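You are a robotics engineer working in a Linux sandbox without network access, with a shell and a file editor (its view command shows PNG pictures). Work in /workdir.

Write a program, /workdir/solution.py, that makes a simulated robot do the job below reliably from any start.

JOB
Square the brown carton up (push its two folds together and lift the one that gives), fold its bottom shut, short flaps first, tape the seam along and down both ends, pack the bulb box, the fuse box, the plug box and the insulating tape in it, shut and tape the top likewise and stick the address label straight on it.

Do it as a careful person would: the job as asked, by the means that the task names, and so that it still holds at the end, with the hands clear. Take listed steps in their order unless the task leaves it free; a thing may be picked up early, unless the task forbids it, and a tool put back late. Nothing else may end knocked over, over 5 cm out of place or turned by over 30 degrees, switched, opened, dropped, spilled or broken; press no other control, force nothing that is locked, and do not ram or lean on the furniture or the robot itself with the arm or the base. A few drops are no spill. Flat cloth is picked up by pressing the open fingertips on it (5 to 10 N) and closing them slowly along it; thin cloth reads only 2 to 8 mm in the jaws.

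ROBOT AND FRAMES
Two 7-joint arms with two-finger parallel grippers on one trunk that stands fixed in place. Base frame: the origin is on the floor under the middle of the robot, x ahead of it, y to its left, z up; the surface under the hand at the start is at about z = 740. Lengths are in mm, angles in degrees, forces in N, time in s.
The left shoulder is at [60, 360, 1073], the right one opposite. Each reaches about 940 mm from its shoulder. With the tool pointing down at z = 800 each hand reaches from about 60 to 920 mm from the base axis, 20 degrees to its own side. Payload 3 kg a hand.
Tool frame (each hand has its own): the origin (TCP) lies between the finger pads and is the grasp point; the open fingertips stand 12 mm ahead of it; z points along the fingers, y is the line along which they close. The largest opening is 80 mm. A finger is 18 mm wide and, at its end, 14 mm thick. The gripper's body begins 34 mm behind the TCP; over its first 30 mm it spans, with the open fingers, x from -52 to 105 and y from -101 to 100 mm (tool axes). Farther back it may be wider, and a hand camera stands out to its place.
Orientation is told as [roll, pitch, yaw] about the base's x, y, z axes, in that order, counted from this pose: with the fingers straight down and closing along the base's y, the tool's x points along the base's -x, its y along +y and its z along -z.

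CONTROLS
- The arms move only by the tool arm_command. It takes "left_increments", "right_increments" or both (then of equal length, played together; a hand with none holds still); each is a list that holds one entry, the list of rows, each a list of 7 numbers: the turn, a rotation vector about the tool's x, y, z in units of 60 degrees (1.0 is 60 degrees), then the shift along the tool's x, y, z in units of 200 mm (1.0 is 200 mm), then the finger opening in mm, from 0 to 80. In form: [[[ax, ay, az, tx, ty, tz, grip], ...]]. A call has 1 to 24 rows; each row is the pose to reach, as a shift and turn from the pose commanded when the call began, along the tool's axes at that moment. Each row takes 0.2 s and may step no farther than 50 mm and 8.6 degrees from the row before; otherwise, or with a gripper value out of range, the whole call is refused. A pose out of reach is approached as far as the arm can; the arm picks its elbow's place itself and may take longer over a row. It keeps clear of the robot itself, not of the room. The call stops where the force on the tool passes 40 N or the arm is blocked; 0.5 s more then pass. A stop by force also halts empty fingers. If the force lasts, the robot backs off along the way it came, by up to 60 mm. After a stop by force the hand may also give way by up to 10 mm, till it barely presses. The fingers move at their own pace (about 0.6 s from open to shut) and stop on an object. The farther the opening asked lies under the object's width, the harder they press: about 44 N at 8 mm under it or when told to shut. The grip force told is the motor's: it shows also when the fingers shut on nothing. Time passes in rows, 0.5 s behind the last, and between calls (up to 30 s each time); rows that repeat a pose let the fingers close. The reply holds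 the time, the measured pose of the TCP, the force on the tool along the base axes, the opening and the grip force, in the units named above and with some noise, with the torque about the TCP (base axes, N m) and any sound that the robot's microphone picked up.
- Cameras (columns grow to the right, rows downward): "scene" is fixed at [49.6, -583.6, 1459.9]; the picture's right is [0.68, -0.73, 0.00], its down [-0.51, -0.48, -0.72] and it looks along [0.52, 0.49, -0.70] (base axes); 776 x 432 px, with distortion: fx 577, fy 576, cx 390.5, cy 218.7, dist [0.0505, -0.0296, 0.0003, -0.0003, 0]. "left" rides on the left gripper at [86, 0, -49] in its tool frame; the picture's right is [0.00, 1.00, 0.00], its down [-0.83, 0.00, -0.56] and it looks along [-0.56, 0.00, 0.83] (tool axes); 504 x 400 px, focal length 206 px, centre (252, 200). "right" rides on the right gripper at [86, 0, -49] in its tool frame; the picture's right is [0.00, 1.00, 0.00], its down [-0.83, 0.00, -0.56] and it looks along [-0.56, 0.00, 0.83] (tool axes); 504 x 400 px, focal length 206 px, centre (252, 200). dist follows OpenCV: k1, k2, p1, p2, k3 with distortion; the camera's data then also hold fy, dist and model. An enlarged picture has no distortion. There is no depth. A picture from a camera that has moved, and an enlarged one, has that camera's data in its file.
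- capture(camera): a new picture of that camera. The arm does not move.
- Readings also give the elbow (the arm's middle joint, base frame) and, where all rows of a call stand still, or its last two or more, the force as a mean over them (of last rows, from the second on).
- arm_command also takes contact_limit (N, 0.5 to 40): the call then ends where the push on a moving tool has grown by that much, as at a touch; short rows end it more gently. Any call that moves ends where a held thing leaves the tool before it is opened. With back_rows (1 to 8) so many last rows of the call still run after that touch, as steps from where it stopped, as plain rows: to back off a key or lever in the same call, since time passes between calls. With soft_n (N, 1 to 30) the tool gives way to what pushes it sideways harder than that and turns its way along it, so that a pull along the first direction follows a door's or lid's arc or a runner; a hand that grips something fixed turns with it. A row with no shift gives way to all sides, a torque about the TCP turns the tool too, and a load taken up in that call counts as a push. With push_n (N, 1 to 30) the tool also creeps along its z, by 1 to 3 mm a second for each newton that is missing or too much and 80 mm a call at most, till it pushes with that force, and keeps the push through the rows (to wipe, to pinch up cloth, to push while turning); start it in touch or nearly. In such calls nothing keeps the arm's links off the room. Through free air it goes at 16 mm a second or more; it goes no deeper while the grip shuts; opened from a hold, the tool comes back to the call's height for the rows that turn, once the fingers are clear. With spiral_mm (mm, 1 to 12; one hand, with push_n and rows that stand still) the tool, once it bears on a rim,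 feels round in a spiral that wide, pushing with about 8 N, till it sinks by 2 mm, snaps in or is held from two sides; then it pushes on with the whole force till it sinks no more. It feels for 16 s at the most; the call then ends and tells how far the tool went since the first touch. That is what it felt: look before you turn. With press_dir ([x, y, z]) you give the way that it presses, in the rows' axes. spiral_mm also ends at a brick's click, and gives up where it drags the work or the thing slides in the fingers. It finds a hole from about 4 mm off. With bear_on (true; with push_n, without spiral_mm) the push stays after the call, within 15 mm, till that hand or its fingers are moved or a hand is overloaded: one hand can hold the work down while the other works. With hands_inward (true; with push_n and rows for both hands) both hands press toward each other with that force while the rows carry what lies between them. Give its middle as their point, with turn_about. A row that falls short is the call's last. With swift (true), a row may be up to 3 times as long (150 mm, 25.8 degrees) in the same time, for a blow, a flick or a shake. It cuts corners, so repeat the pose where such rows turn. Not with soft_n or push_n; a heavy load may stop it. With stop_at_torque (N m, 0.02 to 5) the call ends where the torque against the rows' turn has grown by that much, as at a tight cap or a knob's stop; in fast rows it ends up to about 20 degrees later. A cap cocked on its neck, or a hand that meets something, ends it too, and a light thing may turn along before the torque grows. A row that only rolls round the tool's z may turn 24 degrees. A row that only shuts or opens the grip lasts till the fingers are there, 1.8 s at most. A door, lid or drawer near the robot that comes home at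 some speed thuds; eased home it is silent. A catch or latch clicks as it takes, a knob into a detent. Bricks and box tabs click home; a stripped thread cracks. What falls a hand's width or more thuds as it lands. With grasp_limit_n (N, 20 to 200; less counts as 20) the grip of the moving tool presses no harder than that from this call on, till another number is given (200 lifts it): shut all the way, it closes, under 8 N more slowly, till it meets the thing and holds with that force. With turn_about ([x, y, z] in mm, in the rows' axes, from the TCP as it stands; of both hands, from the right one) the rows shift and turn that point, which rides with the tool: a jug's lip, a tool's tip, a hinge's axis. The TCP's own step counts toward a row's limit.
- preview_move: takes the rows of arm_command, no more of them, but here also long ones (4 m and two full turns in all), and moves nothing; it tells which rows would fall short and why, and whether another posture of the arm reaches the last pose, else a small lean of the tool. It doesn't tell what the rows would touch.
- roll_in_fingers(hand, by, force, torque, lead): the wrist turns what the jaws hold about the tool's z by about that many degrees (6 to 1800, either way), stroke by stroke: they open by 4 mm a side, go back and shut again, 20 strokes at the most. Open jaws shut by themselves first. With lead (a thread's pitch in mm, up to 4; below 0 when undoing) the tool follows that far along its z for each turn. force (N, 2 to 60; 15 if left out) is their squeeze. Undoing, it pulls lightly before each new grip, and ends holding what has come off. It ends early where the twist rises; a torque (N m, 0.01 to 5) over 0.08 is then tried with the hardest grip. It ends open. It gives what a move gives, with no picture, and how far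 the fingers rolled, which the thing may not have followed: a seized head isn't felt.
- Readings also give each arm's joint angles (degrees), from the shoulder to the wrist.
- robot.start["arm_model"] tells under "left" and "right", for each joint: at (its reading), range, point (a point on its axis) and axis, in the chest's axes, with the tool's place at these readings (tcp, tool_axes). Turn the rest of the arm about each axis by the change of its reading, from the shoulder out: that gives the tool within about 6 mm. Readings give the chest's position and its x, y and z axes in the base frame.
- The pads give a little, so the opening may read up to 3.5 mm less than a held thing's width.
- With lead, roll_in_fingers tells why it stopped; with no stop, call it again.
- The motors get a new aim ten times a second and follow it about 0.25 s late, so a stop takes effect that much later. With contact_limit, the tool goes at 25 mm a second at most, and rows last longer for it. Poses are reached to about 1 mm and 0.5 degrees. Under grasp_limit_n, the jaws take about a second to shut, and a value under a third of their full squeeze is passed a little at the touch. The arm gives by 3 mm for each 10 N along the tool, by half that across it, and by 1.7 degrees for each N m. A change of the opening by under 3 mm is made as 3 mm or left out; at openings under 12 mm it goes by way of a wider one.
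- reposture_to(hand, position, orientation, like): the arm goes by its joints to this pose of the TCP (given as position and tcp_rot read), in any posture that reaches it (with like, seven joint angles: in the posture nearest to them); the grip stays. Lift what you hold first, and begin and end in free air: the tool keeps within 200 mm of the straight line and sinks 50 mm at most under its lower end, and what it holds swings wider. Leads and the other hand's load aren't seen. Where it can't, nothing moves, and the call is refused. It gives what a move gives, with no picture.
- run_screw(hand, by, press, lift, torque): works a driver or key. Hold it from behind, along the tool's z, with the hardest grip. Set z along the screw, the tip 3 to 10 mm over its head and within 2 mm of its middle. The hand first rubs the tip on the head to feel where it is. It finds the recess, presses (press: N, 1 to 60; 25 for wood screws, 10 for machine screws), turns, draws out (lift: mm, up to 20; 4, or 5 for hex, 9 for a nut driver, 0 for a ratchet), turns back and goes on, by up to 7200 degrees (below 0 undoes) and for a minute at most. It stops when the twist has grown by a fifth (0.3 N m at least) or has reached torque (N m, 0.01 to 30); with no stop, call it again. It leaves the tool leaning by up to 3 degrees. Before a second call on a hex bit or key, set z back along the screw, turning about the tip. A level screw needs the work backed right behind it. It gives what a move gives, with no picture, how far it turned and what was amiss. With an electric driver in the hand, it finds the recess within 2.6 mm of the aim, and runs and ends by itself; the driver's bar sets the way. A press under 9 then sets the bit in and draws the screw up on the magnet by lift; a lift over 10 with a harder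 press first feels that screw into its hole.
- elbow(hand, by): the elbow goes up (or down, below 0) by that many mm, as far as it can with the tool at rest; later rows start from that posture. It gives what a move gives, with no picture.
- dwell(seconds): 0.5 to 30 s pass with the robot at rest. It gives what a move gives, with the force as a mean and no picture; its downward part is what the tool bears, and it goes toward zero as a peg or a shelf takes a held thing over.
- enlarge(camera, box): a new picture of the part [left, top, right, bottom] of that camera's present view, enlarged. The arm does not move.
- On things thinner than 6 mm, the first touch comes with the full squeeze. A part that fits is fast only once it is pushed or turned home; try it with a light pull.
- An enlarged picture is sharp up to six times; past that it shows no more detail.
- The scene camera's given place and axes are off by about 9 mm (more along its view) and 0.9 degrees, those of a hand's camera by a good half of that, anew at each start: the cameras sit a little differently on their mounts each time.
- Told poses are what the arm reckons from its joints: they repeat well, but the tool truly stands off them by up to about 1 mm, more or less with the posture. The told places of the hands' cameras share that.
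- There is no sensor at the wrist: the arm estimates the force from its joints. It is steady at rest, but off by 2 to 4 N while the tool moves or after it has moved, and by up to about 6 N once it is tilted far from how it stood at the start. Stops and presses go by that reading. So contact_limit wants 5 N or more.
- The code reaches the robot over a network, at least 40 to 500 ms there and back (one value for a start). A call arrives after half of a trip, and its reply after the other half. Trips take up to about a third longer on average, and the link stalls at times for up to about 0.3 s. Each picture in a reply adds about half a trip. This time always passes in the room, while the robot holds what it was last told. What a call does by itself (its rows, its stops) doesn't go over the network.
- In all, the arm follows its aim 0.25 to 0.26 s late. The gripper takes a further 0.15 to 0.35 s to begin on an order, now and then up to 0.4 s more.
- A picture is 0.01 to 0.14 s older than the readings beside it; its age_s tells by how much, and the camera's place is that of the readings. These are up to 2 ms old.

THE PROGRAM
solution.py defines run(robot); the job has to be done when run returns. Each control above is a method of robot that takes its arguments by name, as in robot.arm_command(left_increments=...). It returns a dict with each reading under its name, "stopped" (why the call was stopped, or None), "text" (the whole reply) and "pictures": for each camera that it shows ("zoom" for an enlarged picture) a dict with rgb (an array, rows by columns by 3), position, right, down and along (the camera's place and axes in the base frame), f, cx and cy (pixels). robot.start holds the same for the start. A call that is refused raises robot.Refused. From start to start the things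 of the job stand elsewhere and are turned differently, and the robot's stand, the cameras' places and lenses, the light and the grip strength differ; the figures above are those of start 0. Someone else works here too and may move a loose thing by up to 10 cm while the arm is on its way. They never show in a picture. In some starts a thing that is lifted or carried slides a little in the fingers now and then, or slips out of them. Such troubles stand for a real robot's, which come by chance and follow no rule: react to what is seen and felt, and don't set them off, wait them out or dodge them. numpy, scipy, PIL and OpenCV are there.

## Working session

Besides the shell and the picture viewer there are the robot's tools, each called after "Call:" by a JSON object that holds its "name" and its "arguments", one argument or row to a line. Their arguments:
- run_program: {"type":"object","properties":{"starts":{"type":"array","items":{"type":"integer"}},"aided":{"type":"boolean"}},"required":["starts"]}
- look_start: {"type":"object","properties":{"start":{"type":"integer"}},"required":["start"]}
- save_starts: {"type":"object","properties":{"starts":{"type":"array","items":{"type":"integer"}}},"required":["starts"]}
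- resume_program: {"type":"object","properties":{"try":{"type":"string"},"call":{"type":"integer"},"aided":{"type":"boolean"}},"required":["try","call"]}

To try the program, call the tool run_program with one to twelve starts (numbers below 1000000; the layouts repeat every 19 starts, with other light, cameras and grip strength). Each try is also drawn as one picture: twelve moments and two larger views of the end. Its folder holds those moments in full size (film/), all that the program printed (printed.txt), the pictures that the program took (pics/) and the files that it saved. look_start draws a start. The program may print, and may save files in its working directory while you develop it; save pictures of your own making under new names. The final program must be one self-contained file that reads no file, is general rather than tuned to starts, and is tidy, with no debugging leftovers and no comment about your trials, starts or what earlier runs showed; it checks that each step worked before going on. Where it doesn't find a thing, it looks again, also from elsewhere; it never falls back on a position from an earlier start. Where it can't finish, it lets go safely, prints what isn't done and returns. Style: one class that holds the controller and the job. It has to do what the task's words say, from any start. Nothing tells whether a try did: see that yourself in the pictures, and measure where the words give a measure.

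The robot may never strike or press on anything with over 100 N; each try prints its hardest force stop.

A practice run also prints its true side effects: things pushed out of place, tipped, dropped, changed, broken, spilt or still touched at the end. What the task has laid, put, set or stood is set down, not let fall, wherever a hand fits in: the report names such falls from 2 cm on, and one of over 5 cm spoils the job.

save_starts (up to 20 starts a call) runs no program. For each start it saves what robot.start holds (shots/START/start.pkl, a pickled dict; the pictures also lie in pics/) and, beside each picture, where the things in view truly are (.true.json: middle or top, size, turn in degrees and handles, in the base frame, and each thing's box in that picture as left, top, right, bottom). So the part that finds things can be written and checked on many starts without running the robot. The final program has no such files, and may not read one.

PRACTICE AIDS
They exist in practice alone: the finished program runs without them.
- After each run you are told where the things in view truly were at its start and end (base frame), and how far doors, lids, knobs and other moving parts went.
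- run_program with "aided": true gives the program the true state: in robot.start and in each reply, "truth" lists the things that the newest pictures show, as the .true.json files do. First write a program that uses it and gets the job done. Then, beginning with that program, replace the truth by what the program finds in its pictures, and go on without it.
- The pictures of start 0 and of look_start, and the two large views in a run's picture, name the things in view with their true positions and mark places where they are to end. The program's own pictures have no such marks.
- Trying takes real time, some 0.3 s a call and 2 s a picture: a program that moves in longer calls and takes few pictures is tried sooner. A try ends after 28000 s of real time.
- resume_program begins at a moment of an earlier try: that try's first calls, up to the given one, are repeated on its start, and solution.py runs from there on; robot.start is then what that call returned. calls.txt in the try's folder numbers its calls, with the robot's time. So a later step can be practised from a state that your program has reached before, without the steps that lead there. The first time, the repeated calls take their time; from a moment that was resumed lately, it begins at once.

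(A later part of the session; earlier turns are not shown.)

```bash
cd /workdir && cat src/c2_find.py
```

```text
    # ------------------------------------------------------------------ finding things

    @staticmethod
    def camera_pose(target, distance, azimuth, elevation, roll=0):
        along = heading(azimuth) * cos(elevation) - UP * sin(elevation)
        axes = axes_from(along, np.cross(along, heading(azimuth + 90))) @ yawed(roll) @ CAMERA_AXES.T
        return touching(vec(*target) - distance * along, axes, CAMERA_AT, 80)

    def face(self, target, distances, azimuths, elevations, hands=HANDS, **still):
        """Brings a camera to bear on a point, in the easiest of the ways given.  Gives its hand."""
        options = []
        for hand, distance, elevation, roll in itertools.product(hands, distances, elevations, (0, 90, -90, 180)):
            legs = [{hand: [self.camera_pose(target * UP, distance, 0, elevation, roll)]}]
            places = [(*target[:2], azimuth) for azimuth in azimuths]
            options += [(cost + 0.005 * abs(roll), hand, at_place(legs, place))
                        for cost, place in zip(self.rate(legs, places, but=())[0], places)]
        options = [(cost + self.cost_of([dict(legs[0], **still)]), hand, legs)
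                   for cost, hand, legs in sorted(options, key=lambda option: option[0])[:8]]
        _, hand, legs = min(options, key=lambda option: option[0])
        self.perform([dict(legs[0], **still)])
        return hand

    def look(self, hand, solids=None, margin=45):
        """A view from where the hand is: all of it, or enlarged to the solids and a margin round them."""
        if solids is None:
            return self.view_from(hand, self.robot.capture(camera=hand)['pictures'][hand], self.opening(hand))
        position, axes = self.pose(hand)
        lens = self.lens[hand]
        centre = vec(lens['cx'], lens['cy'])
        local = (corners_of(solids) - position - axes @ CAMERA_AT) @ axes @ CAMERA_AXES
        around = np.vstack([local + (margin, margin, 0), local - (margin, margin, 0)])
        pixels = np.clip(centre + lens['f'] * around[:, :2] / np.maximum(around[:, 2:], 30), 0, 2 * centre)
        half = centre * np.clip((np.ptp(pixels, axis=0) / (2 * centre)).max(), 0.2, 0.99)
        middle = np.clip((pixels.min(0) + pixels.max(0)) / 2, half + 0.5, 2 * centre - half - 0.5)
        reply = self.robot.enlarge(camera=hand, box=[*(middle - half).tolist(), *(middle + half).tolist()])
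        return self.view_from(hand, reply['pictures']['zoom'], self.opening(hand))

    def shape_of(self, name, lie=None):
        if name == 'carton':
            return carton_shape(self.stance, self.skew, self.flaps)
        if name in GOODS:
            return goods_shape(name, lie or self.lies[name])
        if name == 'tape gun':
            return gun_shape(lie or self.lies[name])
        return label_shape() if name == 'label' else leaflet_shape()

    def note(self, name, place):
        """Records where a thing is, and what the arms have to keep clear of there."""
        shape = self.shape_of(name)
        if name == 'carton':
            shape = [bounds(shape)]
        elif name == 'leaflet':
            shape += [solid((260, 610, 160), (300, 400, 160)), solid((290, -610, 45), (300, 400, 45)),
                      solid((330, 0, 400), (100, 1000, 400))]
        self.places[name] = vec(*place)
        self.things[name] = placed(shape, place)

    def survey(self):
        """Looks the desk over with both hands, finds the things and how the cameras sit on their mounts."""
        self.things = {'unknown': [solid((600, 0, 820), (400, 900, 80)), solid((950, 0, 900), (280, 900, 150))]}
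        if not self.places:
            self.play([{hand: [(self.aim[hand][0] + vec(-100, 0, 70), FINGERS_DOWN, 80)] for hand in HANDS}])
        tour = [('right', (480, -270, 740), 470, 0, 85), ('right', (520, -520, 760), 420, 10, 85),
                ('right', (650, -270, 780), 460, 55, 56), ('right', (700, -270, 800), 470, 0, 50),
                ('right', (650, -270, 780), 460, -55, 56), ('left', (450, 20, 740), 470, 0, 85),
                ('left', (620, -50, 780), 460, 35, 56), ('left', (700, -120, 800), 470, -30, 50),
                ('left', (580, -130, 780), 460, -90, 56)]
        spare = [('left', (520, 220, 740), 470, 0, 80), ('right', (560, -100, 740), 470, 30, 75),
                 ('right', (420, -450, 740), 470, -20, 80)]
        views = []
        for stops in (tour, spare):
            for hand, target, *way in stops:
                self.perform([{hand: [self.camera_pose(target, *way)]}])
                views += [self.look(hand), self.look(hand, [solid(target, ORIGIN)], 0.48 * way[0])]
            missing = self.find_things(views)
            if not missing:
                break
        else:
            raise RuntimeError('cannot find the ' + ' or the '.join(missing))
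        del self.things['unknown']
        for hand, name in (('right', 'tape gun'), ('left', 'bulb box')):
            target = (self.places[name] + self.places['carton']) / 2 * (1, 1, 0) + TABLE * UP
            self.perform([{hand: [self.camera_pose(target, 240, 0, 75)]}])
            views.append(self.look(hand))
        self.calibrate(views, list(self.places))
        self.desk = self.desk_edge(views[0])
        return True

    def find_things(self, views):
        """Finds the things roughly, sets the cameras right by them, and finds them again.  Gives what is missing."""
        areas = {'leaflet': ((780, -200, 0), (250, 300), 25, 25), 'tape gun': ((500, -350, 0), (280, 400), 180, 12),
                 'carton': ((500, -150, -90), (280, 400), 90, 25), 'label': ((600, 50, 0), (300, 400), 90, 16)}
        areas.update({name: ((520, 50, 0), (320, 430), 0 if 'tape' in name else 90, 13) for name in GOODS})
        wide = views[::2]
        steep = [view for view in wide if view['axes'][2, 2] < -0.95]
        known = []
        for name, area in areas.items():
            found = self.search(wide if name == 'leaflet' else steep, self.shape_of(name), *area, known, 8)
            self.note(name, max(found, key=lambda hit: hit[0])[1])
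            known += placed(self.shape_of(name), self.places[name]) * (name != 'carton')
        self.calibrate(views, ['carton', 'tape gun', 'label', 'bulb box', 'fuse box', 'insulating tape'])
        missing = []
        for name, (_, _, turn, step) in areas.items():
            others = [part for other in areas if other != name
                      for part in placed(self.shape_of(other), self.places[other])]
            reach = {'leaflet': (50, 200), 'tape gun': 200}.get(name, 2 * step)
            _, place = self.locate(views, self.shape_of(name), self.places[name], reach,
                                   15 if name in ('leaflet', 'carton', 'label') else turn, step, others)
            if place is None:
                missing.append(name)
            else:
                self.note(name, place)
        if 'carton' not in missing:
            self.note('carton', self.short_wall_left(steep, self.places['carton']))
        return missing

    def calibrate(self, views, names):
        """Fits the cameras' mounts and the places of the named things to the views, all together."""
        shapes = [self.shape_of(name) for name in names]

        def build(values):
            solids = [part for shape, place in zip(shapes, values[12:].reshape(-1, 3)) for part in placed(shape, place)]
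            return solids, {'left': values[:6], 'right': values[6:12]}

        start = np.concatenate([self.mounts[hand] for hand in HANDS] + [self.places[name] for name in names])
        values = self.fit(views, build, start, [4, 4, 7, 0.4, 0.4, 0.4] * 2 + [15, 15, 8] * len(names),
                          reaches=(16, 12, 8, 5, 3, 3))[0]
        self.mounts = build(values)[1]
        for name, place in zip(names, values[12:].reshape(-1, 3)):
            self.note(name, place)

    def short_wall_left(self, views, place):
        """The flat carton's place, turned so that its dark slits lie where the shape has them."""
        def darkness(yaw):
            lines = [solid((x, y, 10), ORIGIN) for x in np.arange(-47, -26.0) for y in (-110, -90, -70, 70, 90, 110)]
            points = next(stacked(placed(lines, (*place[:2], yaw))))
            levels = np.array([self.sample(view['rgb'], self.project(view, points)[None])[0].sum(1) for view in views])
            levels = levels.reshape(len(views), -1, 6)
            return np.mean(1 - (levels.min(1) + 1) / (np.median(levels, 1) + 1))

        return vec(*place[:2], wrap(max((place[2], place[2] + 180), key=darkness)))

    def desk_edge(self, view):
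        """How far ahead of the robot the desk begins."""
        xs = np.arange(180, 600.0, 3)
        ys = np.linspace(self.places['tape gun'][1], self.places['label'][1], 40)
        points = np.array([[(x, y, TABLE) for x in xs] for y in ys])
        wood = np.nan_to_num(self.sample(self.likeness(view, 'wood'), self.project(view, points))) > 0.3
        runs = cv2.erode(wood.astype(np.uint8), np.ones((1, 5), np.uint8), anchor=(0, 0))
        return np.percentile(xs[runs.argmax(1)][runs.any(1)], 35)

    def find_near(self, hand, name):
        """Looks for a loose thing from where the hand is.  Gives how far it lies from where it was noted."""
        shape, before = self.shape_of(name), self.places[name]
        turn = {'insulating tape': 0, 'plug box': 90}.get(name, 20)
        view = self.look(hand, placed(shape, before), 30)
        _, place = self.locate([view], shape, before, 14, turn, 7, self.obstacles(name))
        if place is None:
            return np.inf
        self.note(name, place)
        return np.linalg.norm((place - before) * (1, 1, 0.7))

    def find_again(self, name):
        """Looks from above, and then from round about, for a loose thing that is not where it was.  It may have
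        come to lie on another side."""
        before = self.places[name]
        self.things.pop(name, None)
        views = []
        for azimuth, elevation, reach in ((0, 85, 170), (-55, 65, 280), (55, 65, 400)):
            hand = self.face(vec(*before[:2], TABLE), (380, 440), azimuth + vec(-20, 0, 20), (elevation,))
            views += [self.look(hand), self.look(hand, [solid((*before[:2], TABLE), ORIGIN)], 220)]
            if name in GOODS and self.find_inside(views, name):
                return
            others = self.obstacles('carton') + placed(self.shape_of('carton'), self.places['carton'])
            turn = {'insulating tape': 0, 'tape gun': 180, 'label': 180}.get(name, 90)
            hits = [(*self.locate(views, self.shape_of(name, lie), before, reach, turn, 13, others), lie)
                    for lie in ways_to_lie(name)]
            _, place, lie = max(hits, key=lambda hit: hit[0])
            if place is not None:
                self.lies[name] = lie
                return self.note(name, place)
        raise RuntimeError('cannot find the ' + name)

    def find_inside(self, views, name):
        """Whether the views show one of the goods in the open carton.  If so, it counts as packed."""
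        x, y, z = np.mgrid[-104:105:4, -70:71:4, :1]
        opening = np.column_stack([x.ravel(), y.ravel(), z.ravel() + self.top()]) @ yawed(self.places['carton'][2]).T
        opening += self.places['carton'] * (1, 1, 0)
        area = max(16 * (self.sample(self.likeness(view, GOODS[name][1]), self.project(view, opening)[None]) > 0.5).sum()
                   for view in views)
        if area > 150:
            self.packed[name] = None
        return area > 150

    def see_carton(self, *outcomes):
        """Looks at the carton from both sides and measures it.  The outcomes say what may have changed."""
        before = dict(stance=self.stance, place=self.places['carton'], skew=self.skew, flaps=self.flaps)
        guesses = [dict(before, **outcome) for outcome in outcomes or ({},)]
        self.things['carton'] = boxes = [placed([bounds(carton_shape(g['stance'], g['skew'], g['flaps']))], g['place'])[0]
                                         for g in guesses]
        target = boxes[0][0] + 10 * UP
        distance, elevation = (440, 62) if guesses[0]['skew'] > 60 else (400, 55)
        legs = [{'left': [self.camera_pose(target * UP, distance, -62, elevation)],
                 'right': [self.camera_pose(target * UP, distance, 58, elevation)]}]
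        places = [(*target[:2], turn) for turn in (0, -15, 15, -30, 30)]
        costs = self.rate(legs, places, but=())[0] + (0, 1, 1, 2, 2)
        for index in costs.argsort()[:3]:
            self.perform(at_place(legs, places[index]))
            fits = []
            for reach, turn in ((30, 10), (140, 45)):
                shown = [i for i, box in enumerate(boxes) if reach > 100 or np.linalg.norm(box[0] - boxes[0][0]) < 45]
                views = [self.look(hand, [boxes[i] for i in shown], reach + 10) for hand in HANDS]
                fits += [self.measure_carton(views, reach, turn, **guesses[i]) for i in shown]
                quality, state = max(fits, key=lambda fit: fit[0])
                if quality > (0.65 if reach < 100 else 0.52):
                    return self.note_carton(**state)
        raise RuntimeError('cannot find the carton')

    def note_carton(self, stance, place, skew, flaps):
        self.stance, self.skew, self.flaps = stance, skew, vec(*flaps)
        self.note('carton', place)

    def measure_carton(self, views, reach, turn, stance, place, skew, flaps):
        """Fits the carton's place, its skew and its upper flaps to the views.  Gives how well, and these."""
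        def build(values):
            return placed(carton_shape(stance, values[3], values[4:]), values[:3]), None

        flat = skew > 80
        spread = (15, 15, 8, 0.01 if flat else 4, *[0.01 if flat or np.allclose(flaps, SHUT, 0, 1) else 10] * 4)
        fits = [self.fit(views, build, [*found, skew, *flaps], spread, self.obstacles('carton'), (14, 9, 5, 3))
                for _, found in self.search(views, carton_shape(stance, skew, flaps), place, reach, turn, 12)]
        return max(((good.sum() / (seen.sum() + 20), dict(stance=stance, place=v[:3], skew=v[3], flaps=v[4:]))
                    for v, seen, good in fits), key=lambda fit: fit[0], default=(0, None))
```

```bash
cd /workdir && sed -n 1,450p src/d_job.py
```

```text
    # ------------------------------------------------------------------ where to work

    def frame_of(self, across):
        """The carton's place, with the yaw of the way ahead: along its length, or across it."""
        x, y, yaw = self.places['carton']
        return vec(x, y, wrap(yaw + 90 * across, 180))

    def station(self, outline, depth, works, arriving=None, gap=(25, 4), turns=(-10, 0, 10, 20, 30)):
        """The best place for the carton.  There its outline is clear of other things, it has so much depth of
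        desk on the robot's side, and the arms can do the works: legs laid out round the origin, or functions
        that rate places.  The function arriving rates the way to one place."""
        here = self.places['carton']
        xs = np.arange(self.desk + depth - 10, self.places['leaflet'][0] - 80, 15)
        ys = self.places['leaflet'][1] + np.arange(-240, 241, 24)
        places = np.array([*itertools.product(xs, ys, turns), self.frame_of(True), self.frame_of(False)])
        points = np.array([outline @ yawed(place[2]).T for place in places]) + places[:, None] * (1, 1, 0)
        costs = (penalty(gaps(points + (TABLE + 12) * UP, self.obstacles('carton')).min(1), *gap)
                 + penalty(places[:, 0] - self.desk - depth, 15, -15) + NO_GO * (np.abs(places[:, 2]) > 55)
                 + 0.01 * np.linalg.norm(places[:, :2] - here[:2], axis=1) + 0.02 * np.abs(places[:, 2]))
        for work in works:
            fit = costs < min(NO_GO, costs.min() + 40)
            costs[~fit] += NO_GO
            if fit.any():
                costs[fit] += work(places[fit]) if callable(work) else self.rate(work, places[fit])[0]
        least, best = NO_GO, None
        for index in costs.argsort()[:60]:
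            if costs[index] > least - 4:
                break
            cost = costs[index] + (arriving(places[index]) if arriving else 0)
            if cost < least:
                least, best = cost, places[index]
        if best is None:
            raise RuntimeError('no room on the desk')
        return best

    def work(self, legs, **outcome):
        """Runs legs on the carton and measures what came of it.  If they are cut short, the hands go back."""
        self.stage(legs)
        try:
            self.play(legs)
        except RuntimeError as trouble:
            print(f'Backing off: {trouble}')
            self.retrace()
            self.see_carton({}, outcome)
        else:
            self.see_carton(outcome, {})

    def cost_of(self, legs, but=('carton',)):
        return self.rate(legs, [ORIGIN], 40, but=but)[0][0]

    @staticmethod
    def circle(radius):
        return np.array([radius * heading(turn) for turn in range(0, 360, 15)] + [ORIGIN])

    @staticmethod
    def rectangle(ahead, aside):
        shares = np.linspace(-1, 1, 11)
        return np.array([(ahead * a, aside * b, 0) for a in shares for b in shares])

    # ------------------------------------------------------------------ squaring

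    @staticmethod
    def fold_pose(hand, opened, lift, lean, force, slide):
        """The fingers' sides on one fold of the lying carton.  Its walls are opened by an angle, its long
        lower wall is lifted by another, and the corner that it stands on has slid so far to the right."""
        corner = vec(0, -35 - slide, TABLE + 3.2)
        folds = {'left': corner + 2 * HALF_LENGTH * vec(0, cos(lift), sin(lift)),
                 'right': corner + 2 * HALF_WIDTH * vec(0, -cos(opened - lift), sin(opened - lift))}
        axes = leaning(hand, lean[hand == 'right']) @ yawed(90 * SIDE[hand])
        squeeze = SIDE[hand] * unit(folds['right'] - folds['left']) * force / 2.75
        spot = vec(-8.7 - 3.3 * min(1, 1.3 * sin(min(opened, 90))), 0, 9.5 if hand == 'left' else 5)
        return touching(folds[hand] + squeeze, axes, spot, 40)

    def squaring(self):
        """Push the two folds together and lift the one that gives, past square, for the card springs back."""
        def over(hand, height):
            return shifted(self.fold_pose(hand, 2, 0, (0, 0), -14, 0), height * UP)

        def away(hand, aside, height):
            return shifted(self.fold_pose(hand, 90, 11, (38, 0), -4, 145), vec(0, SIDE[hand] * aside, height))

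        def arc(rows, step, wait=0):
            return both(self.fold_pose, rows, step=step, turn=4, wait=wait)

        return [both(over, [(140,), (16,)], step=25), both(over, [(0,)], step=4, hold=1),
                both(self.fold_pose, [(2, 0, (0, 0), 31, 0)], step=3),
                arc([(4, 0, (0, 0), 31, 0), (7, 0, (0, 0), 28, 0), (10, 0, (0, 0), 22, 0), (15, 1, (0, 0), 14, 0),
                     (20, 2, (0, 0), 8, 0)], 4),
                arc([(30, 5, (3, 0), 5, 10), (50, 12, (10, 0), 2, 40), (70, 22, (18, 0), 2, 70),
                     (90, 32, (26, 0), 1, 100), (110, 38, (35, 0), 1, 120), (120, 40, (40, 0), 1, 130),
                     (133, 47, (47, 7), 1, 130)], 8, 20),
                arc([(120, 40, (40, 0), 1, 130), (100, 28, (40, 0), 0, 140), (90, 20, (38, 0), 0, 145)], 8),
                arc([(90, 11, (38, 0), 0, 145)], 5),
                both(away, [(0, 0), (16, 3)], step=4), both(away, [(30, 60), (45, 170)], step=20)]

    def dragging(self, start, end):
        """Slide the flat carton under the fingertips of both hands."""
        across = heading(90 - (start[2] + end[2]) / 2)
        flat = placed(self.shape_of('carton'), (0, 0, -90))

        def press(hand, place, height, apart, nearer):
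            spot = np.clip(SIDE[hand] * apart * across + nearer * np.cross(UP, across), (-100, -160, 0), (100, 160, 0))
            spot += TABLE * UP
            top = 50 - 50 * ray_depths(spot + 50 * UP, spot + vec(20, 0, 0) * [[-1], [0], [1]], flat).min()
            return touching(place * (1, 1, 0) + yawed(place[2]) @ spot + (top + height) * UP,
                            yawed(-90 * SIDE[hand]) @ FINGERS_DOWN @ about(LEFT, 4), vec(0, 0, 12.5), 12)

        def legs(*spread):
            return [both(press, [(start, 130, *spread), (start, 15, *spread)]),
                    both(press, [(start, -3.5, *spread)], step=4, hold=1),
                    both(press, [(place, -3.5, *spread) for place in np.linspace(start, end, 7)], step=12),
                    both(press, [(end, 15, *spread)], step=6), both(press, [(end, 130, *spread)])]

        return min((legs(apart, nearer) for apart in (140, 115) for nearer in (0, 55)), key=self.cost_of)

    def room_to_slide(self, starts, ends):
        """The flat carton's least gap from other things and from the desk's edge, on straight ways."""
        places = np.linspace(*np.broadcast_arrays(starts, ends), 10)
        x, y, _ = self.rectangle(126, 187).T
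        c, s = cos(places[..., 2:]), sin(places[..., 2:])
        points = np.stack([places[..., :1] + c * x - s * y, places[..., 1:2] + s * x + c * y, TABLE + 6 + 0 * c * x], -1)
        return np.minimum(gaps(points, self.obstacles('carton')).min(-1), places[..., 0] - self.desk - 50).min(0)

    def next_slide(self, here, goal):
        """Where to slide the flat carton first on a free way to the goal; None if there is no such way."""
        needed = min(self.room_to_slide(here, here) - 2, 6)
        if self.room_to_slide(here, goal) < needed:
            vias = (here + goal) / 2 + np.random.default_rng(3).normal(size=(400, 3)) * (45, 60, 25)
            vias = vias[self.room_to_slide(here, vias) > needed]
            rooms = self.room_to_slide(vias, goal)
            if not (rooms > needed).any():
                return None
            goal = vias[(np.minimum(rooms, 20) - 0.02 * np.abs(vias - goal).sum(1) - NO_GO * (rooms < needed)).argmax()]
        return here + (goal - here) / np.ceil(abs(goal[2] - here[2]) / 50 + 1e-6)

    def square_up(self):
        works = [self.squaring(), at_place(self.standing_up(ORIGIN, ORIGIN)[:2], (0, -70, 0))]
        for _ in range(8):
            here = vec(*self.places['carton'][:2], wrap(self.places['carton'][2] + 90))

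            def sliding(place):
                if np.abs(place - here).max() < 1:
                    return 0
                end = self.next_slide(here, place)
                return NO_GO if end is None else 8 + 5 * (np.abs(end - place).max() > 1)

            goal = self.station(self.rectangle(126, 187), 85, works, sliding, (8, -8))
            if np.abs(goal - here).max() < 1:
                break
            end = self.next_slide(here, goal)
            self.work(self.dragging(here, end), place=end - (0, 0, 90))
        else:
            raise RuntimeError('the flat carton does not slide')
        self.work(at_place(self.squaring(), here), place=here - 70 * heading(here[2] + 90) - (0, 0, 90), skew=0)
        if 12 < abs(self.skew) < 80:
            raise RuntimeError('the carton did not stay square')
        return abs(self.skew) < 12

    # ------------------------------------------------------------------ turning the carton

    @staticmethod
    def pad_pose(hand, place, level, half, lean, tilt, offset):
        """The edge of the outer finger's pad on a side wall; the offset from the middle tilts with the hand."""
        turn = yawed(place[2]) @ about(LEFT, tilt)
        point = vec(place[0], place[1], level) + turn @ (offset + SIDE[hand] * half * LEFT)
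        return touching(point, turn @ leaning(hand, lean), vec(0, SIDE[hand] * 40, 12), 80)

    def standing_up(self, start, end):
        """Take the lying carton by its end walls and stand it on its far flaps."""
        low, high = MIDDLE_LEVEL['lying'], MIDDLE_LEVEL['inverted']
        grip = HALF_LENGTH - 0.5

        def pads(hand, place, level, half, tilt):
            return self.pad_pose(hand, place, level, half, 40, tilt, about(LEFT, 15) @ UP * 47)

        swing = [(start + share * (end - start), TABLE + (low - TABLE) * cos(90 * share)
                  + (high - TABLE) * sin(90 * share) + (22 if share < 1 else 10), grip, 90 * share - 15)
                 for share in np.linspace(0, 1, 10)]
        return [both(pads, [(start, low + 100, 130, -15), (start, low, 130, -15)]),
                both(pads, [(start, low, grip, -15)], step=4, hold=2), both(pads, swing, step=20, turn=5),
                both(pads, [(end, high, grip, 75)], step=4, hold=1), both(pads, [(end, high, 126, 75)], step=5),
                both(pads, [(end, high + 150, 135, 75), (end, high + 170, 145, 55)])]

    def stand_up(self):
        start = self.frame_of(True)
        end = self.station(self.circle(140), 85, [self.short_folding('inverted'), self.standing_up(ORIGIN, ORIGIN)[3:]],
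                           lambda place: self.cost_of(self.standing_up(start, place)))
        self.work(self.standing_up(start, end), stance='inverted', place=end - (0, 0, 90), skew=0, flaps=OPEN)
        return self.stance == 'inverted'

    def tipping(self, start, end, second):
        """Take the carton by its long walls and tip it a quarter turn toward the robot."""
        before, after = (MIDDLE_LEVEL[stance] for stance in (('inverted', 'on end'), ('on end', 'upright'))[second])
        contact, grip, lift, rise = (((0, 0, 34), 73.5, 10, 0), ((25, 0, 95.5), 70, 15, 45))[second]

        def pads(hand, place, level, half, tilt):
            return self.pad_pose(hand, place, level, half, 55, tilt, about(LEFT, -55) @ contact)

        ahead = heading(end[2])
        swing = [(start + share * (end + 25 * second * ahead - start), TABLE + (before - TABLE) * cos(90 * share)
                  + (after - TABLE) * sin(90 * share) + lift + rise * share + 3.5 * second * share, grip, 55 - 90 * share)
                 for share in np.linspace(0, 1, 13)]
        return [both(pads, [(start, before + 90, 105, 55), (start, before, 97, 55)]),
                both(pads, [(start, before, grip, 55)], step=4, hold=2), both(pads, swing, step=20, turn=5),
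                both(pads, [(end + 5 * second * ahead, after + 10 + 18 * second, grip, -35),
                            (end, after + 3.5 * second, grip, -35)], step=5, hold=1),
                both(pads, [(end, after + 3.5 * second, 94, -35)], step=5),
                both(pads, [(end - 25 * ahead, after + 35, 115, -35), (end + 20 * ahead, after + 130 + 60 * second, 145, -5)])]

    def tip_on_end(self):
        start = self.frame_of(False)
        end = self.station(self.rectangle(150, 85), 70,
                           [self.tipping(ORIGIN, ORIGIN, 0)[3:], self.tipping(ORIGIN, ORIGIN, 1)[:3]],
                           lambda place: self.cost_of(self.tipping(start, place, 0)))
        self.work(self.tipping(start, end, 0), stance='on end', place=end + (0, 0, 180), skew=0, flaps=OPEN)
        return self.stance == 'on end'

    def tip_upright(self):
        start = self.frame_of(False)
        end = self.station(self.circle(140), 110,
                           [self.tipping(ORIGIN, ORIGIN, 1)[3:], self.spreading(), self.raising(), self.packing_costs],
                           lambda place: self.cost_of(self.tipping(start, place, 1)))
        self.work(self.tipping(start, end, 1), stance='upright', place=end, skew=0, flaps=OPEN)
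        return self.stance == 'upright'

    def carrying(self, hand, side, flip, end):
        """Pinch one upright long flap and carry the carton along the desk to a place."""
        start = self.places['carton']
        spot = vec(0, side * (HALF_WIDTH + CARD / 2 - 55 * sin(self.flaps[1 + side])),
                   MIDDLE_LEVEL[self.stance] + LONG_WALL + 55)

        def pinch(share, height, opening):
            place = start + share * (end - start)
            return (vec(place[0], place[1], height) + yawed(place[2]) @ spot,
                    yawed(place[2] + flip) @ FINGERS_DOWN, opening)

        return [{hand: [pinch(0, 80, 40), pinch(0, 0, 40)], 'step': 20}, {hand: [pinch(0, 0, 0)], 'hold': 4},
                {hand: [pinch(share, 2, 0) for share in np.linspace(0, 1, 11)] + [pinch(1, 0, 0)], 'step': 12, 'turn': 4},
                {hand: [pinch(1, 0, 40)], 'hold': 3}, {hand: [pinch(1, 80, 40)], 'step': 25}]

    def carry_to(self, frame, across):
        """Turns the carton and sets it at a station, with its length along the way ahead or across it."""
        for _ in range(4):
            x, y, yaw = self.places['carton']
            turn = wrap(frame[2] + 90 * across - yaw, 180)
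            if np.linalg.norm(frame - (x, y, frame[2] + 2 * turn)) < 14:
                return
            ends = [vec(*frame[:2], yaw + change) for change in (turn, turn - 180 * np.sign(turn)) if abs(change) < 135]
            plans = [(self.carrying(*way), way[-1]) for way in itertools.product(HANDS, (-1, 1), (0, 180), ends)]
            legs, end = min(plans, key=lambda plan: self.cost_of(plan[0]) + 0.02 * abs(plan[1][2] - yaw))
            self.work(legs, place=end)
        raise RuntimeError('the carton does not go where it is needed')

    # ------------------------------------------------------------------ flaps

    @staticmethod
    def flap_pose(hand, stance, long, angle, radius, lean, gap=0, hook=False):
        """The inner fingertip on the flap at the hand's side: on its outside, or hooked behind it."""
        k = SIDE[hand]
        hinge = vec(0, k * ((HALF_WIDTH if long else HALF_LENGTH) + CARD / 2),
                    MIDDLE_LEVEL[stance] + (LONG_WALL if long else SHORT_WALL))
        tip, outside = vec(0, -k * sin(angle), cos(angle)), vec(0, k * cos(angle), sin(angle))
        edge = 52 if angle + lean < 90 and not hook else 40
        return touching(hinge + radius * tip + outside * (CARD / 2 + gap) * (-1 if hook else 1),
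                        leaning(hand, lean), vec(0, -k * edge, 12), 80)

    def short_folding(self, stance):
        """Both short flaps, pressed well past level and held there, so that they spring back to level."""
        def tips(hand, *row):
            return self.flap_pose(hand, stance, False, *row)

        return [both(tips, [(0, 140, 30, 25), (0, 50, 30, 18)], step=25),
                both(tips, [(angle, 50, 30 - angle / 6) for angle in range(0, 91, 10)], step=8,
                     options={'contact_limit': 20}),
                both(tips, [(angle, 48 - (angle - 90) * 0.15, 15) for angle in range(100, 151, 10)], step=12, wait=15),
                both(tips, [(angle, 45, 15) for angle in range(140, 64, -15)], step=12),
                both(tips, [(50, 50, 20), (10, 150, 30)], step=25)]

    def long_folding(self, stance):
        def tips(hand, *row):
            return self.flap_pose(hand, stance, True, *row)

        return [both(tips, [(0, 150, 42, 25), (0, 52, 42, 18)]),
                both(tips, [(angle, 52 - angle / 9, 42) for angle in range(0, 91, 10)], step=8, wait=12),
                both(tips, [(75, 45, 42), (60, 48, 42), (45, 50, 42, 5), (20, 150, 42, 20)], step=15)]

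    def spreading(self, most=90):
        """Bend the long flaps outward."""
        def hooks(hand, angle, radius, gap=0):
            return self.flap_pose(hand, 'upright', True, -angle, radius, 22 - min(angle, most) / 8, gap, True)

        return [both(hooks, [(0, 150, 12), (0, 56, 12)], step=25),
                both(hooks, [(angle, 56) for angle in np.linspace(10, most, 9)], step=8, wait=12),
                both(hooks, [(most * 2 / 3, 56), (most / 3, 56, 5), (most / 6, 150)], step=15)]

    def raising(self):
        """Bring the long flaps back up.  They stay leaning out a little, or the short ones would jam on them."""
        def tips(hand, *row):
            return self.flap_pose(hand, 'upright', True, *row)

        return [both(tips, [(-35, 170, 35, 20), (-50, 100, 35, 20), (-50, 62, 35, 14)], step=20),
                both(tips, [(angle, 60, 35) for angle in (-40, -30, -20, -10, 0, 8)], step=8, hold=10),
                both(tips, [(-15, 60, 35, 5), (-18, 150, 35, 10)], step=15)]

    def spread_flaps(self):
        """Makes room for the hand."""
        self.work(at_place(self.spreading(), self.frame_of(False)), flaps=(-52, 0, -52, 0))
        return self.flaps[::2].max() < -40

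    def raise_flaps(self):
        self.see_carton()
        legs = self.raising() if self.flaps[::2].max() < 0 else self.spreading(22)
        self.work(at_place(legs, self.frame_of(False)), flaps=(-6, 0, -6, 0))
        return np.all(np.abs(self.flaps[::2] + 9) < 9)

    def fold_short(self):
        if self.stance == 'upright':
            if self.flaps[::2].max() > 2:
                self.carry_to(self.station(self.circle(140), 85, [self.spreading()]), False)
                self.raise_flaps()
            self.carry_to(self.station(self.circle(140), 85, [self.short_folding('upright')]), True)
        self.work(at_place(self.short_folding(self.stance), self.frame_of(True)),
                  flaps=(self.flaps[0], 90, self.flaps[2], 90))
        return self.flaps[1::2].min() > 82

    def taping_station(self):
        def after(places):
            self.loads['right'] = NO_LOAD
            later = self.tipping(ORIGIN, ORIGIN, 0)[:2] if self.stance == 'inverted' else self.label_laying('left', 1)
            return self.rate(self.long_folding(self.stance), places)[0] + self.rate(later, places, 30)[0]

        self.hold_gun(GUN_SEAT)
        try:
            return self.station(self.circle(140), 112, [self.whole_stroke(), after], turns=(10, 20, 30, 40, 50))
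        finally:
            self.loads['right'] = NO_LOAD

    def fold_long(self):
        """Folds the long flaps at the place where the seam will be taped.  They spring half open again."""
        if self.flaps[::2].max() < 15:
            self.carry_to(self.taping_station(), False)
        self.work(at_place(self.long_folding(self.stance), self.frame_of(False)), flaps=SPRUNG)
        self.strokes = self.strokes_seen = 0
        return self.flaps[::2].min() > 35

    # ------------------------------------------------------------------ taping

    def top(self):
        return MIDDLE_LEVEL[self.stance] + LONG_WALL + CARD / 2

    def wielding(self, pose):
        """The hand's pose that gives the held gun a pose."""
        return touching(pose[0], pose[1] @ about(LEFT, -self.seat[2]), vec(self.seat[0], 0, self.seat[1]), pose[2])

    def hold_gun(self, seat):
        self.seat = seat
        self.loads['right'] = np.column_stack([GUN_SPHERES[:, :3] @ about(LEFT, -seat[2]) + (seat[0], 0, seat[1]),
                                               GUN_SPHERES[:, 3]])

    def rolling(self, x, z, tilt, pry=0):
        """The pose that has the roller so far beyond and above the middle of the carton's top.  With pry the
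        hand turns on against the grip, which then presses the roller to a wall like a spring."""
        along, aside = vec(-sin(tilt), 0, -cos(tilt)), vec(cos(tilt), 0, -sin(tilt))
        position, axes, opening = self.wielding(
            touching(vec(x, 0, self.top() + z), axes_from(np.cross(-along, aside), aside), ROLLER, 0))
        return position, axes @ yawed(pry), opening

    def holding_down(self, x, z, azimuth):
        """One fingertip on each long flap, with the hand leaning toward an azimuth."""
        axes = yawed(azimuth) @ about(LEFT, 28) @ yawed(180) @ FINGERS_DOWN
        return touching(vec(x, 0, self.top() + z), axes, vec(9, 0, 12), 80)

    def taping(self, level=ROLLER_RADIUS, near=-ROLLER_OUT, pry=12):
        """The stroke, part by part.  The roller goes up the far end, along the seam at a level, down the near
        end and away till the tape parts.  The left hand holds the flaps down ahead of it, then behind it."""
        gun, holder, far = self.rolling, self.holding_down, ROLLER_OUT
        return {
            'to far end': [{'left': [holder(-50, 100, 126)], 'right': [gun(140, 110, -6)]},
                           {'left': [holder(-50, 40, 126)]}, {'left': [holder(-50, -4, 126)], 'step': 8, 'hold': 2},
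                           {'right': [gun(140, 40, -6), gun(136, -44, -6)], 'step': 15}],
            'up': [{'right': [gun(far, -44, -6, pry), gun(far, -8, -6, pry)]}],
            'to top': [{'right': [gun(far, -8, -6), gun(far + 5, -8, -6)], 'step': 4, 'turn': 3},
                       {'right': [gun(far + 5, 26, -8), gun(96, 26, -11)], 'step': 8, 'hold': 1}],
            'tacking': [{'right': [gun(96, level, -11), gun(50, level, -11)], 'step': 5, 'hold': 2}],
            'along': [{'left': [holder(-50, 20, 126)], 'step': 6}, {'left': [shifted(holder(0, 60, 100), 150 * LEFT)]},
                      {'right': [gun(-104, level, -11)], 'step': 7, 'hold': 2},
                      {'right': [gun(-104, level + 12, -11), gun(-125, 26, -35)], 'step': 8},
                      {'left': [holder(60, 50, 80)]}, {'left': [holder(60, -4, 80)], 'step': 6, 'hold': 2},
                      {'right': [gun(-far - 12, 22, -72), gun(-far - 12, -7, -72)], 'step': 10, 'turn': 4, 'hold': 2}],
            'down': [{'right': [gun(near, -7, -72, -pry), gun(near, -42, -72, -pry)]}],
            'away': [{'right': [gun(near - 24, -40, -72, -pry), gun(near - 48, -35, -60), gun(-210, -35, -30),
                                gun(-250, -35, 0)], 'step': 10, 'turn': 4, 'hold': 1},
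                     {'right': [gun(-250, 100, 0)], 'step': 25}, {'left': [holder(60, 130, 80)], 'step': 15}]}

    def whole_stroke(self):
        return sum(self.taping().values(), [])

    def over_gun(self, place, height, opening, back=0):
        return self.wielding((place * (1, 1, 0) + (TABLE + 29 + height) * UP - back * heading(place[2]),
                              yawed(place[2]) @ FINGERS_DOWN, opening))

    def take_gun(self):
        """Takes the gun by its handle, right behind the roll."""
        def over(*rows):
            return [self.over_gun(self.places['tape gun'], *row) for row in rows]

        self.seat = GUN_SEAT
        for _ in range(5):
            if self.lies['tape gun'] < 0:
                self.turn_gun_over()
                continue
            self.stage([{'right': over((150, 60, 14), (0, 60, 14), (220, 60))}], ('tape gun', 'carton'))
            if self.find_near('right', 'tape gun') < 10:
                self.play([{'right': over((150, 44, 14), (40, 44, 14))}])
                if self.move(right=over((0, 44, 14)), step=8, options={'contact_limit': 12}):
                    self.play([{'right': over((0, 30, 14)), 'hold': 2}, {'right': over((0, 30)), 'step': 3, 'hold': 2}])
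                    self.grip('right', 0, grasp_limit_n=200)
                    width = self.opening('right')
                    self.play([{'right': over((20, 0)), 'step': 5, 'hold': 2}])
                    if abs(width - HANDLE) < 2.5 and abs(self.opening('right') - width) < 0.45:
                        if self.gun_home is None:
                            self.gun_home = self.places['tape gun']
                        self.pick_up('right', 'tape gun', self.return_gun)
                        self.hold_gun(GUN_SEAT)
                        return self.play([{'right': over((220, 0)), 'step': 20}])
                self.retrace()
            self.find_again('tape gun')
        raise RuntimeError('cannot take the tape gun')

    @staticmethod
    def swinging(place, flip, *rows):
        """The hand on the end of the gun's handle, which is raised by an angle about the gun's nose."""
        return [pose_at((vec(205 - 284 * cos(raised), 0, TABLE + 24 + 284 * sin(raised) + lift),
                         about(LEFT, -pitch) @ yawed(flip) @ FINGERS_DOWN, opening), place)
                for raised, lift, pitch, opening in rows]

    def turn_gun_over(self):
        """Lifts the gun lightly by the end of its handle, so that it hangs, and lays it down on its other side."""
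        def raising(flip):
            arc = [(raised, 0, 0, 0) for raised in range(0, 81, 10)] + [(85, 70, 0, 0)]
            return [{'right': self.swinging(self.places['tape gun'], flip, *rows), 'step': 14}
                    for rows in ([(0, 150, 0, 56)], [(0, 30, 0, 56)], [(0, 0, 0, 56)], arc)]

        def laying(flip):
            arc = [(raised, 2, max(raised - 25, 0), 0) for raised in range(70, -1, -10)]
            return [{'right': self.swinging(home, 180 - flip, *rows), 'step': 10} for rows in ([(70, 90, 45, 0)], arc)]

        def lay_down():
            self.stage(laying(flip))
            self.move(**laying(flip)[1], options={'contact_limit': 25})
```

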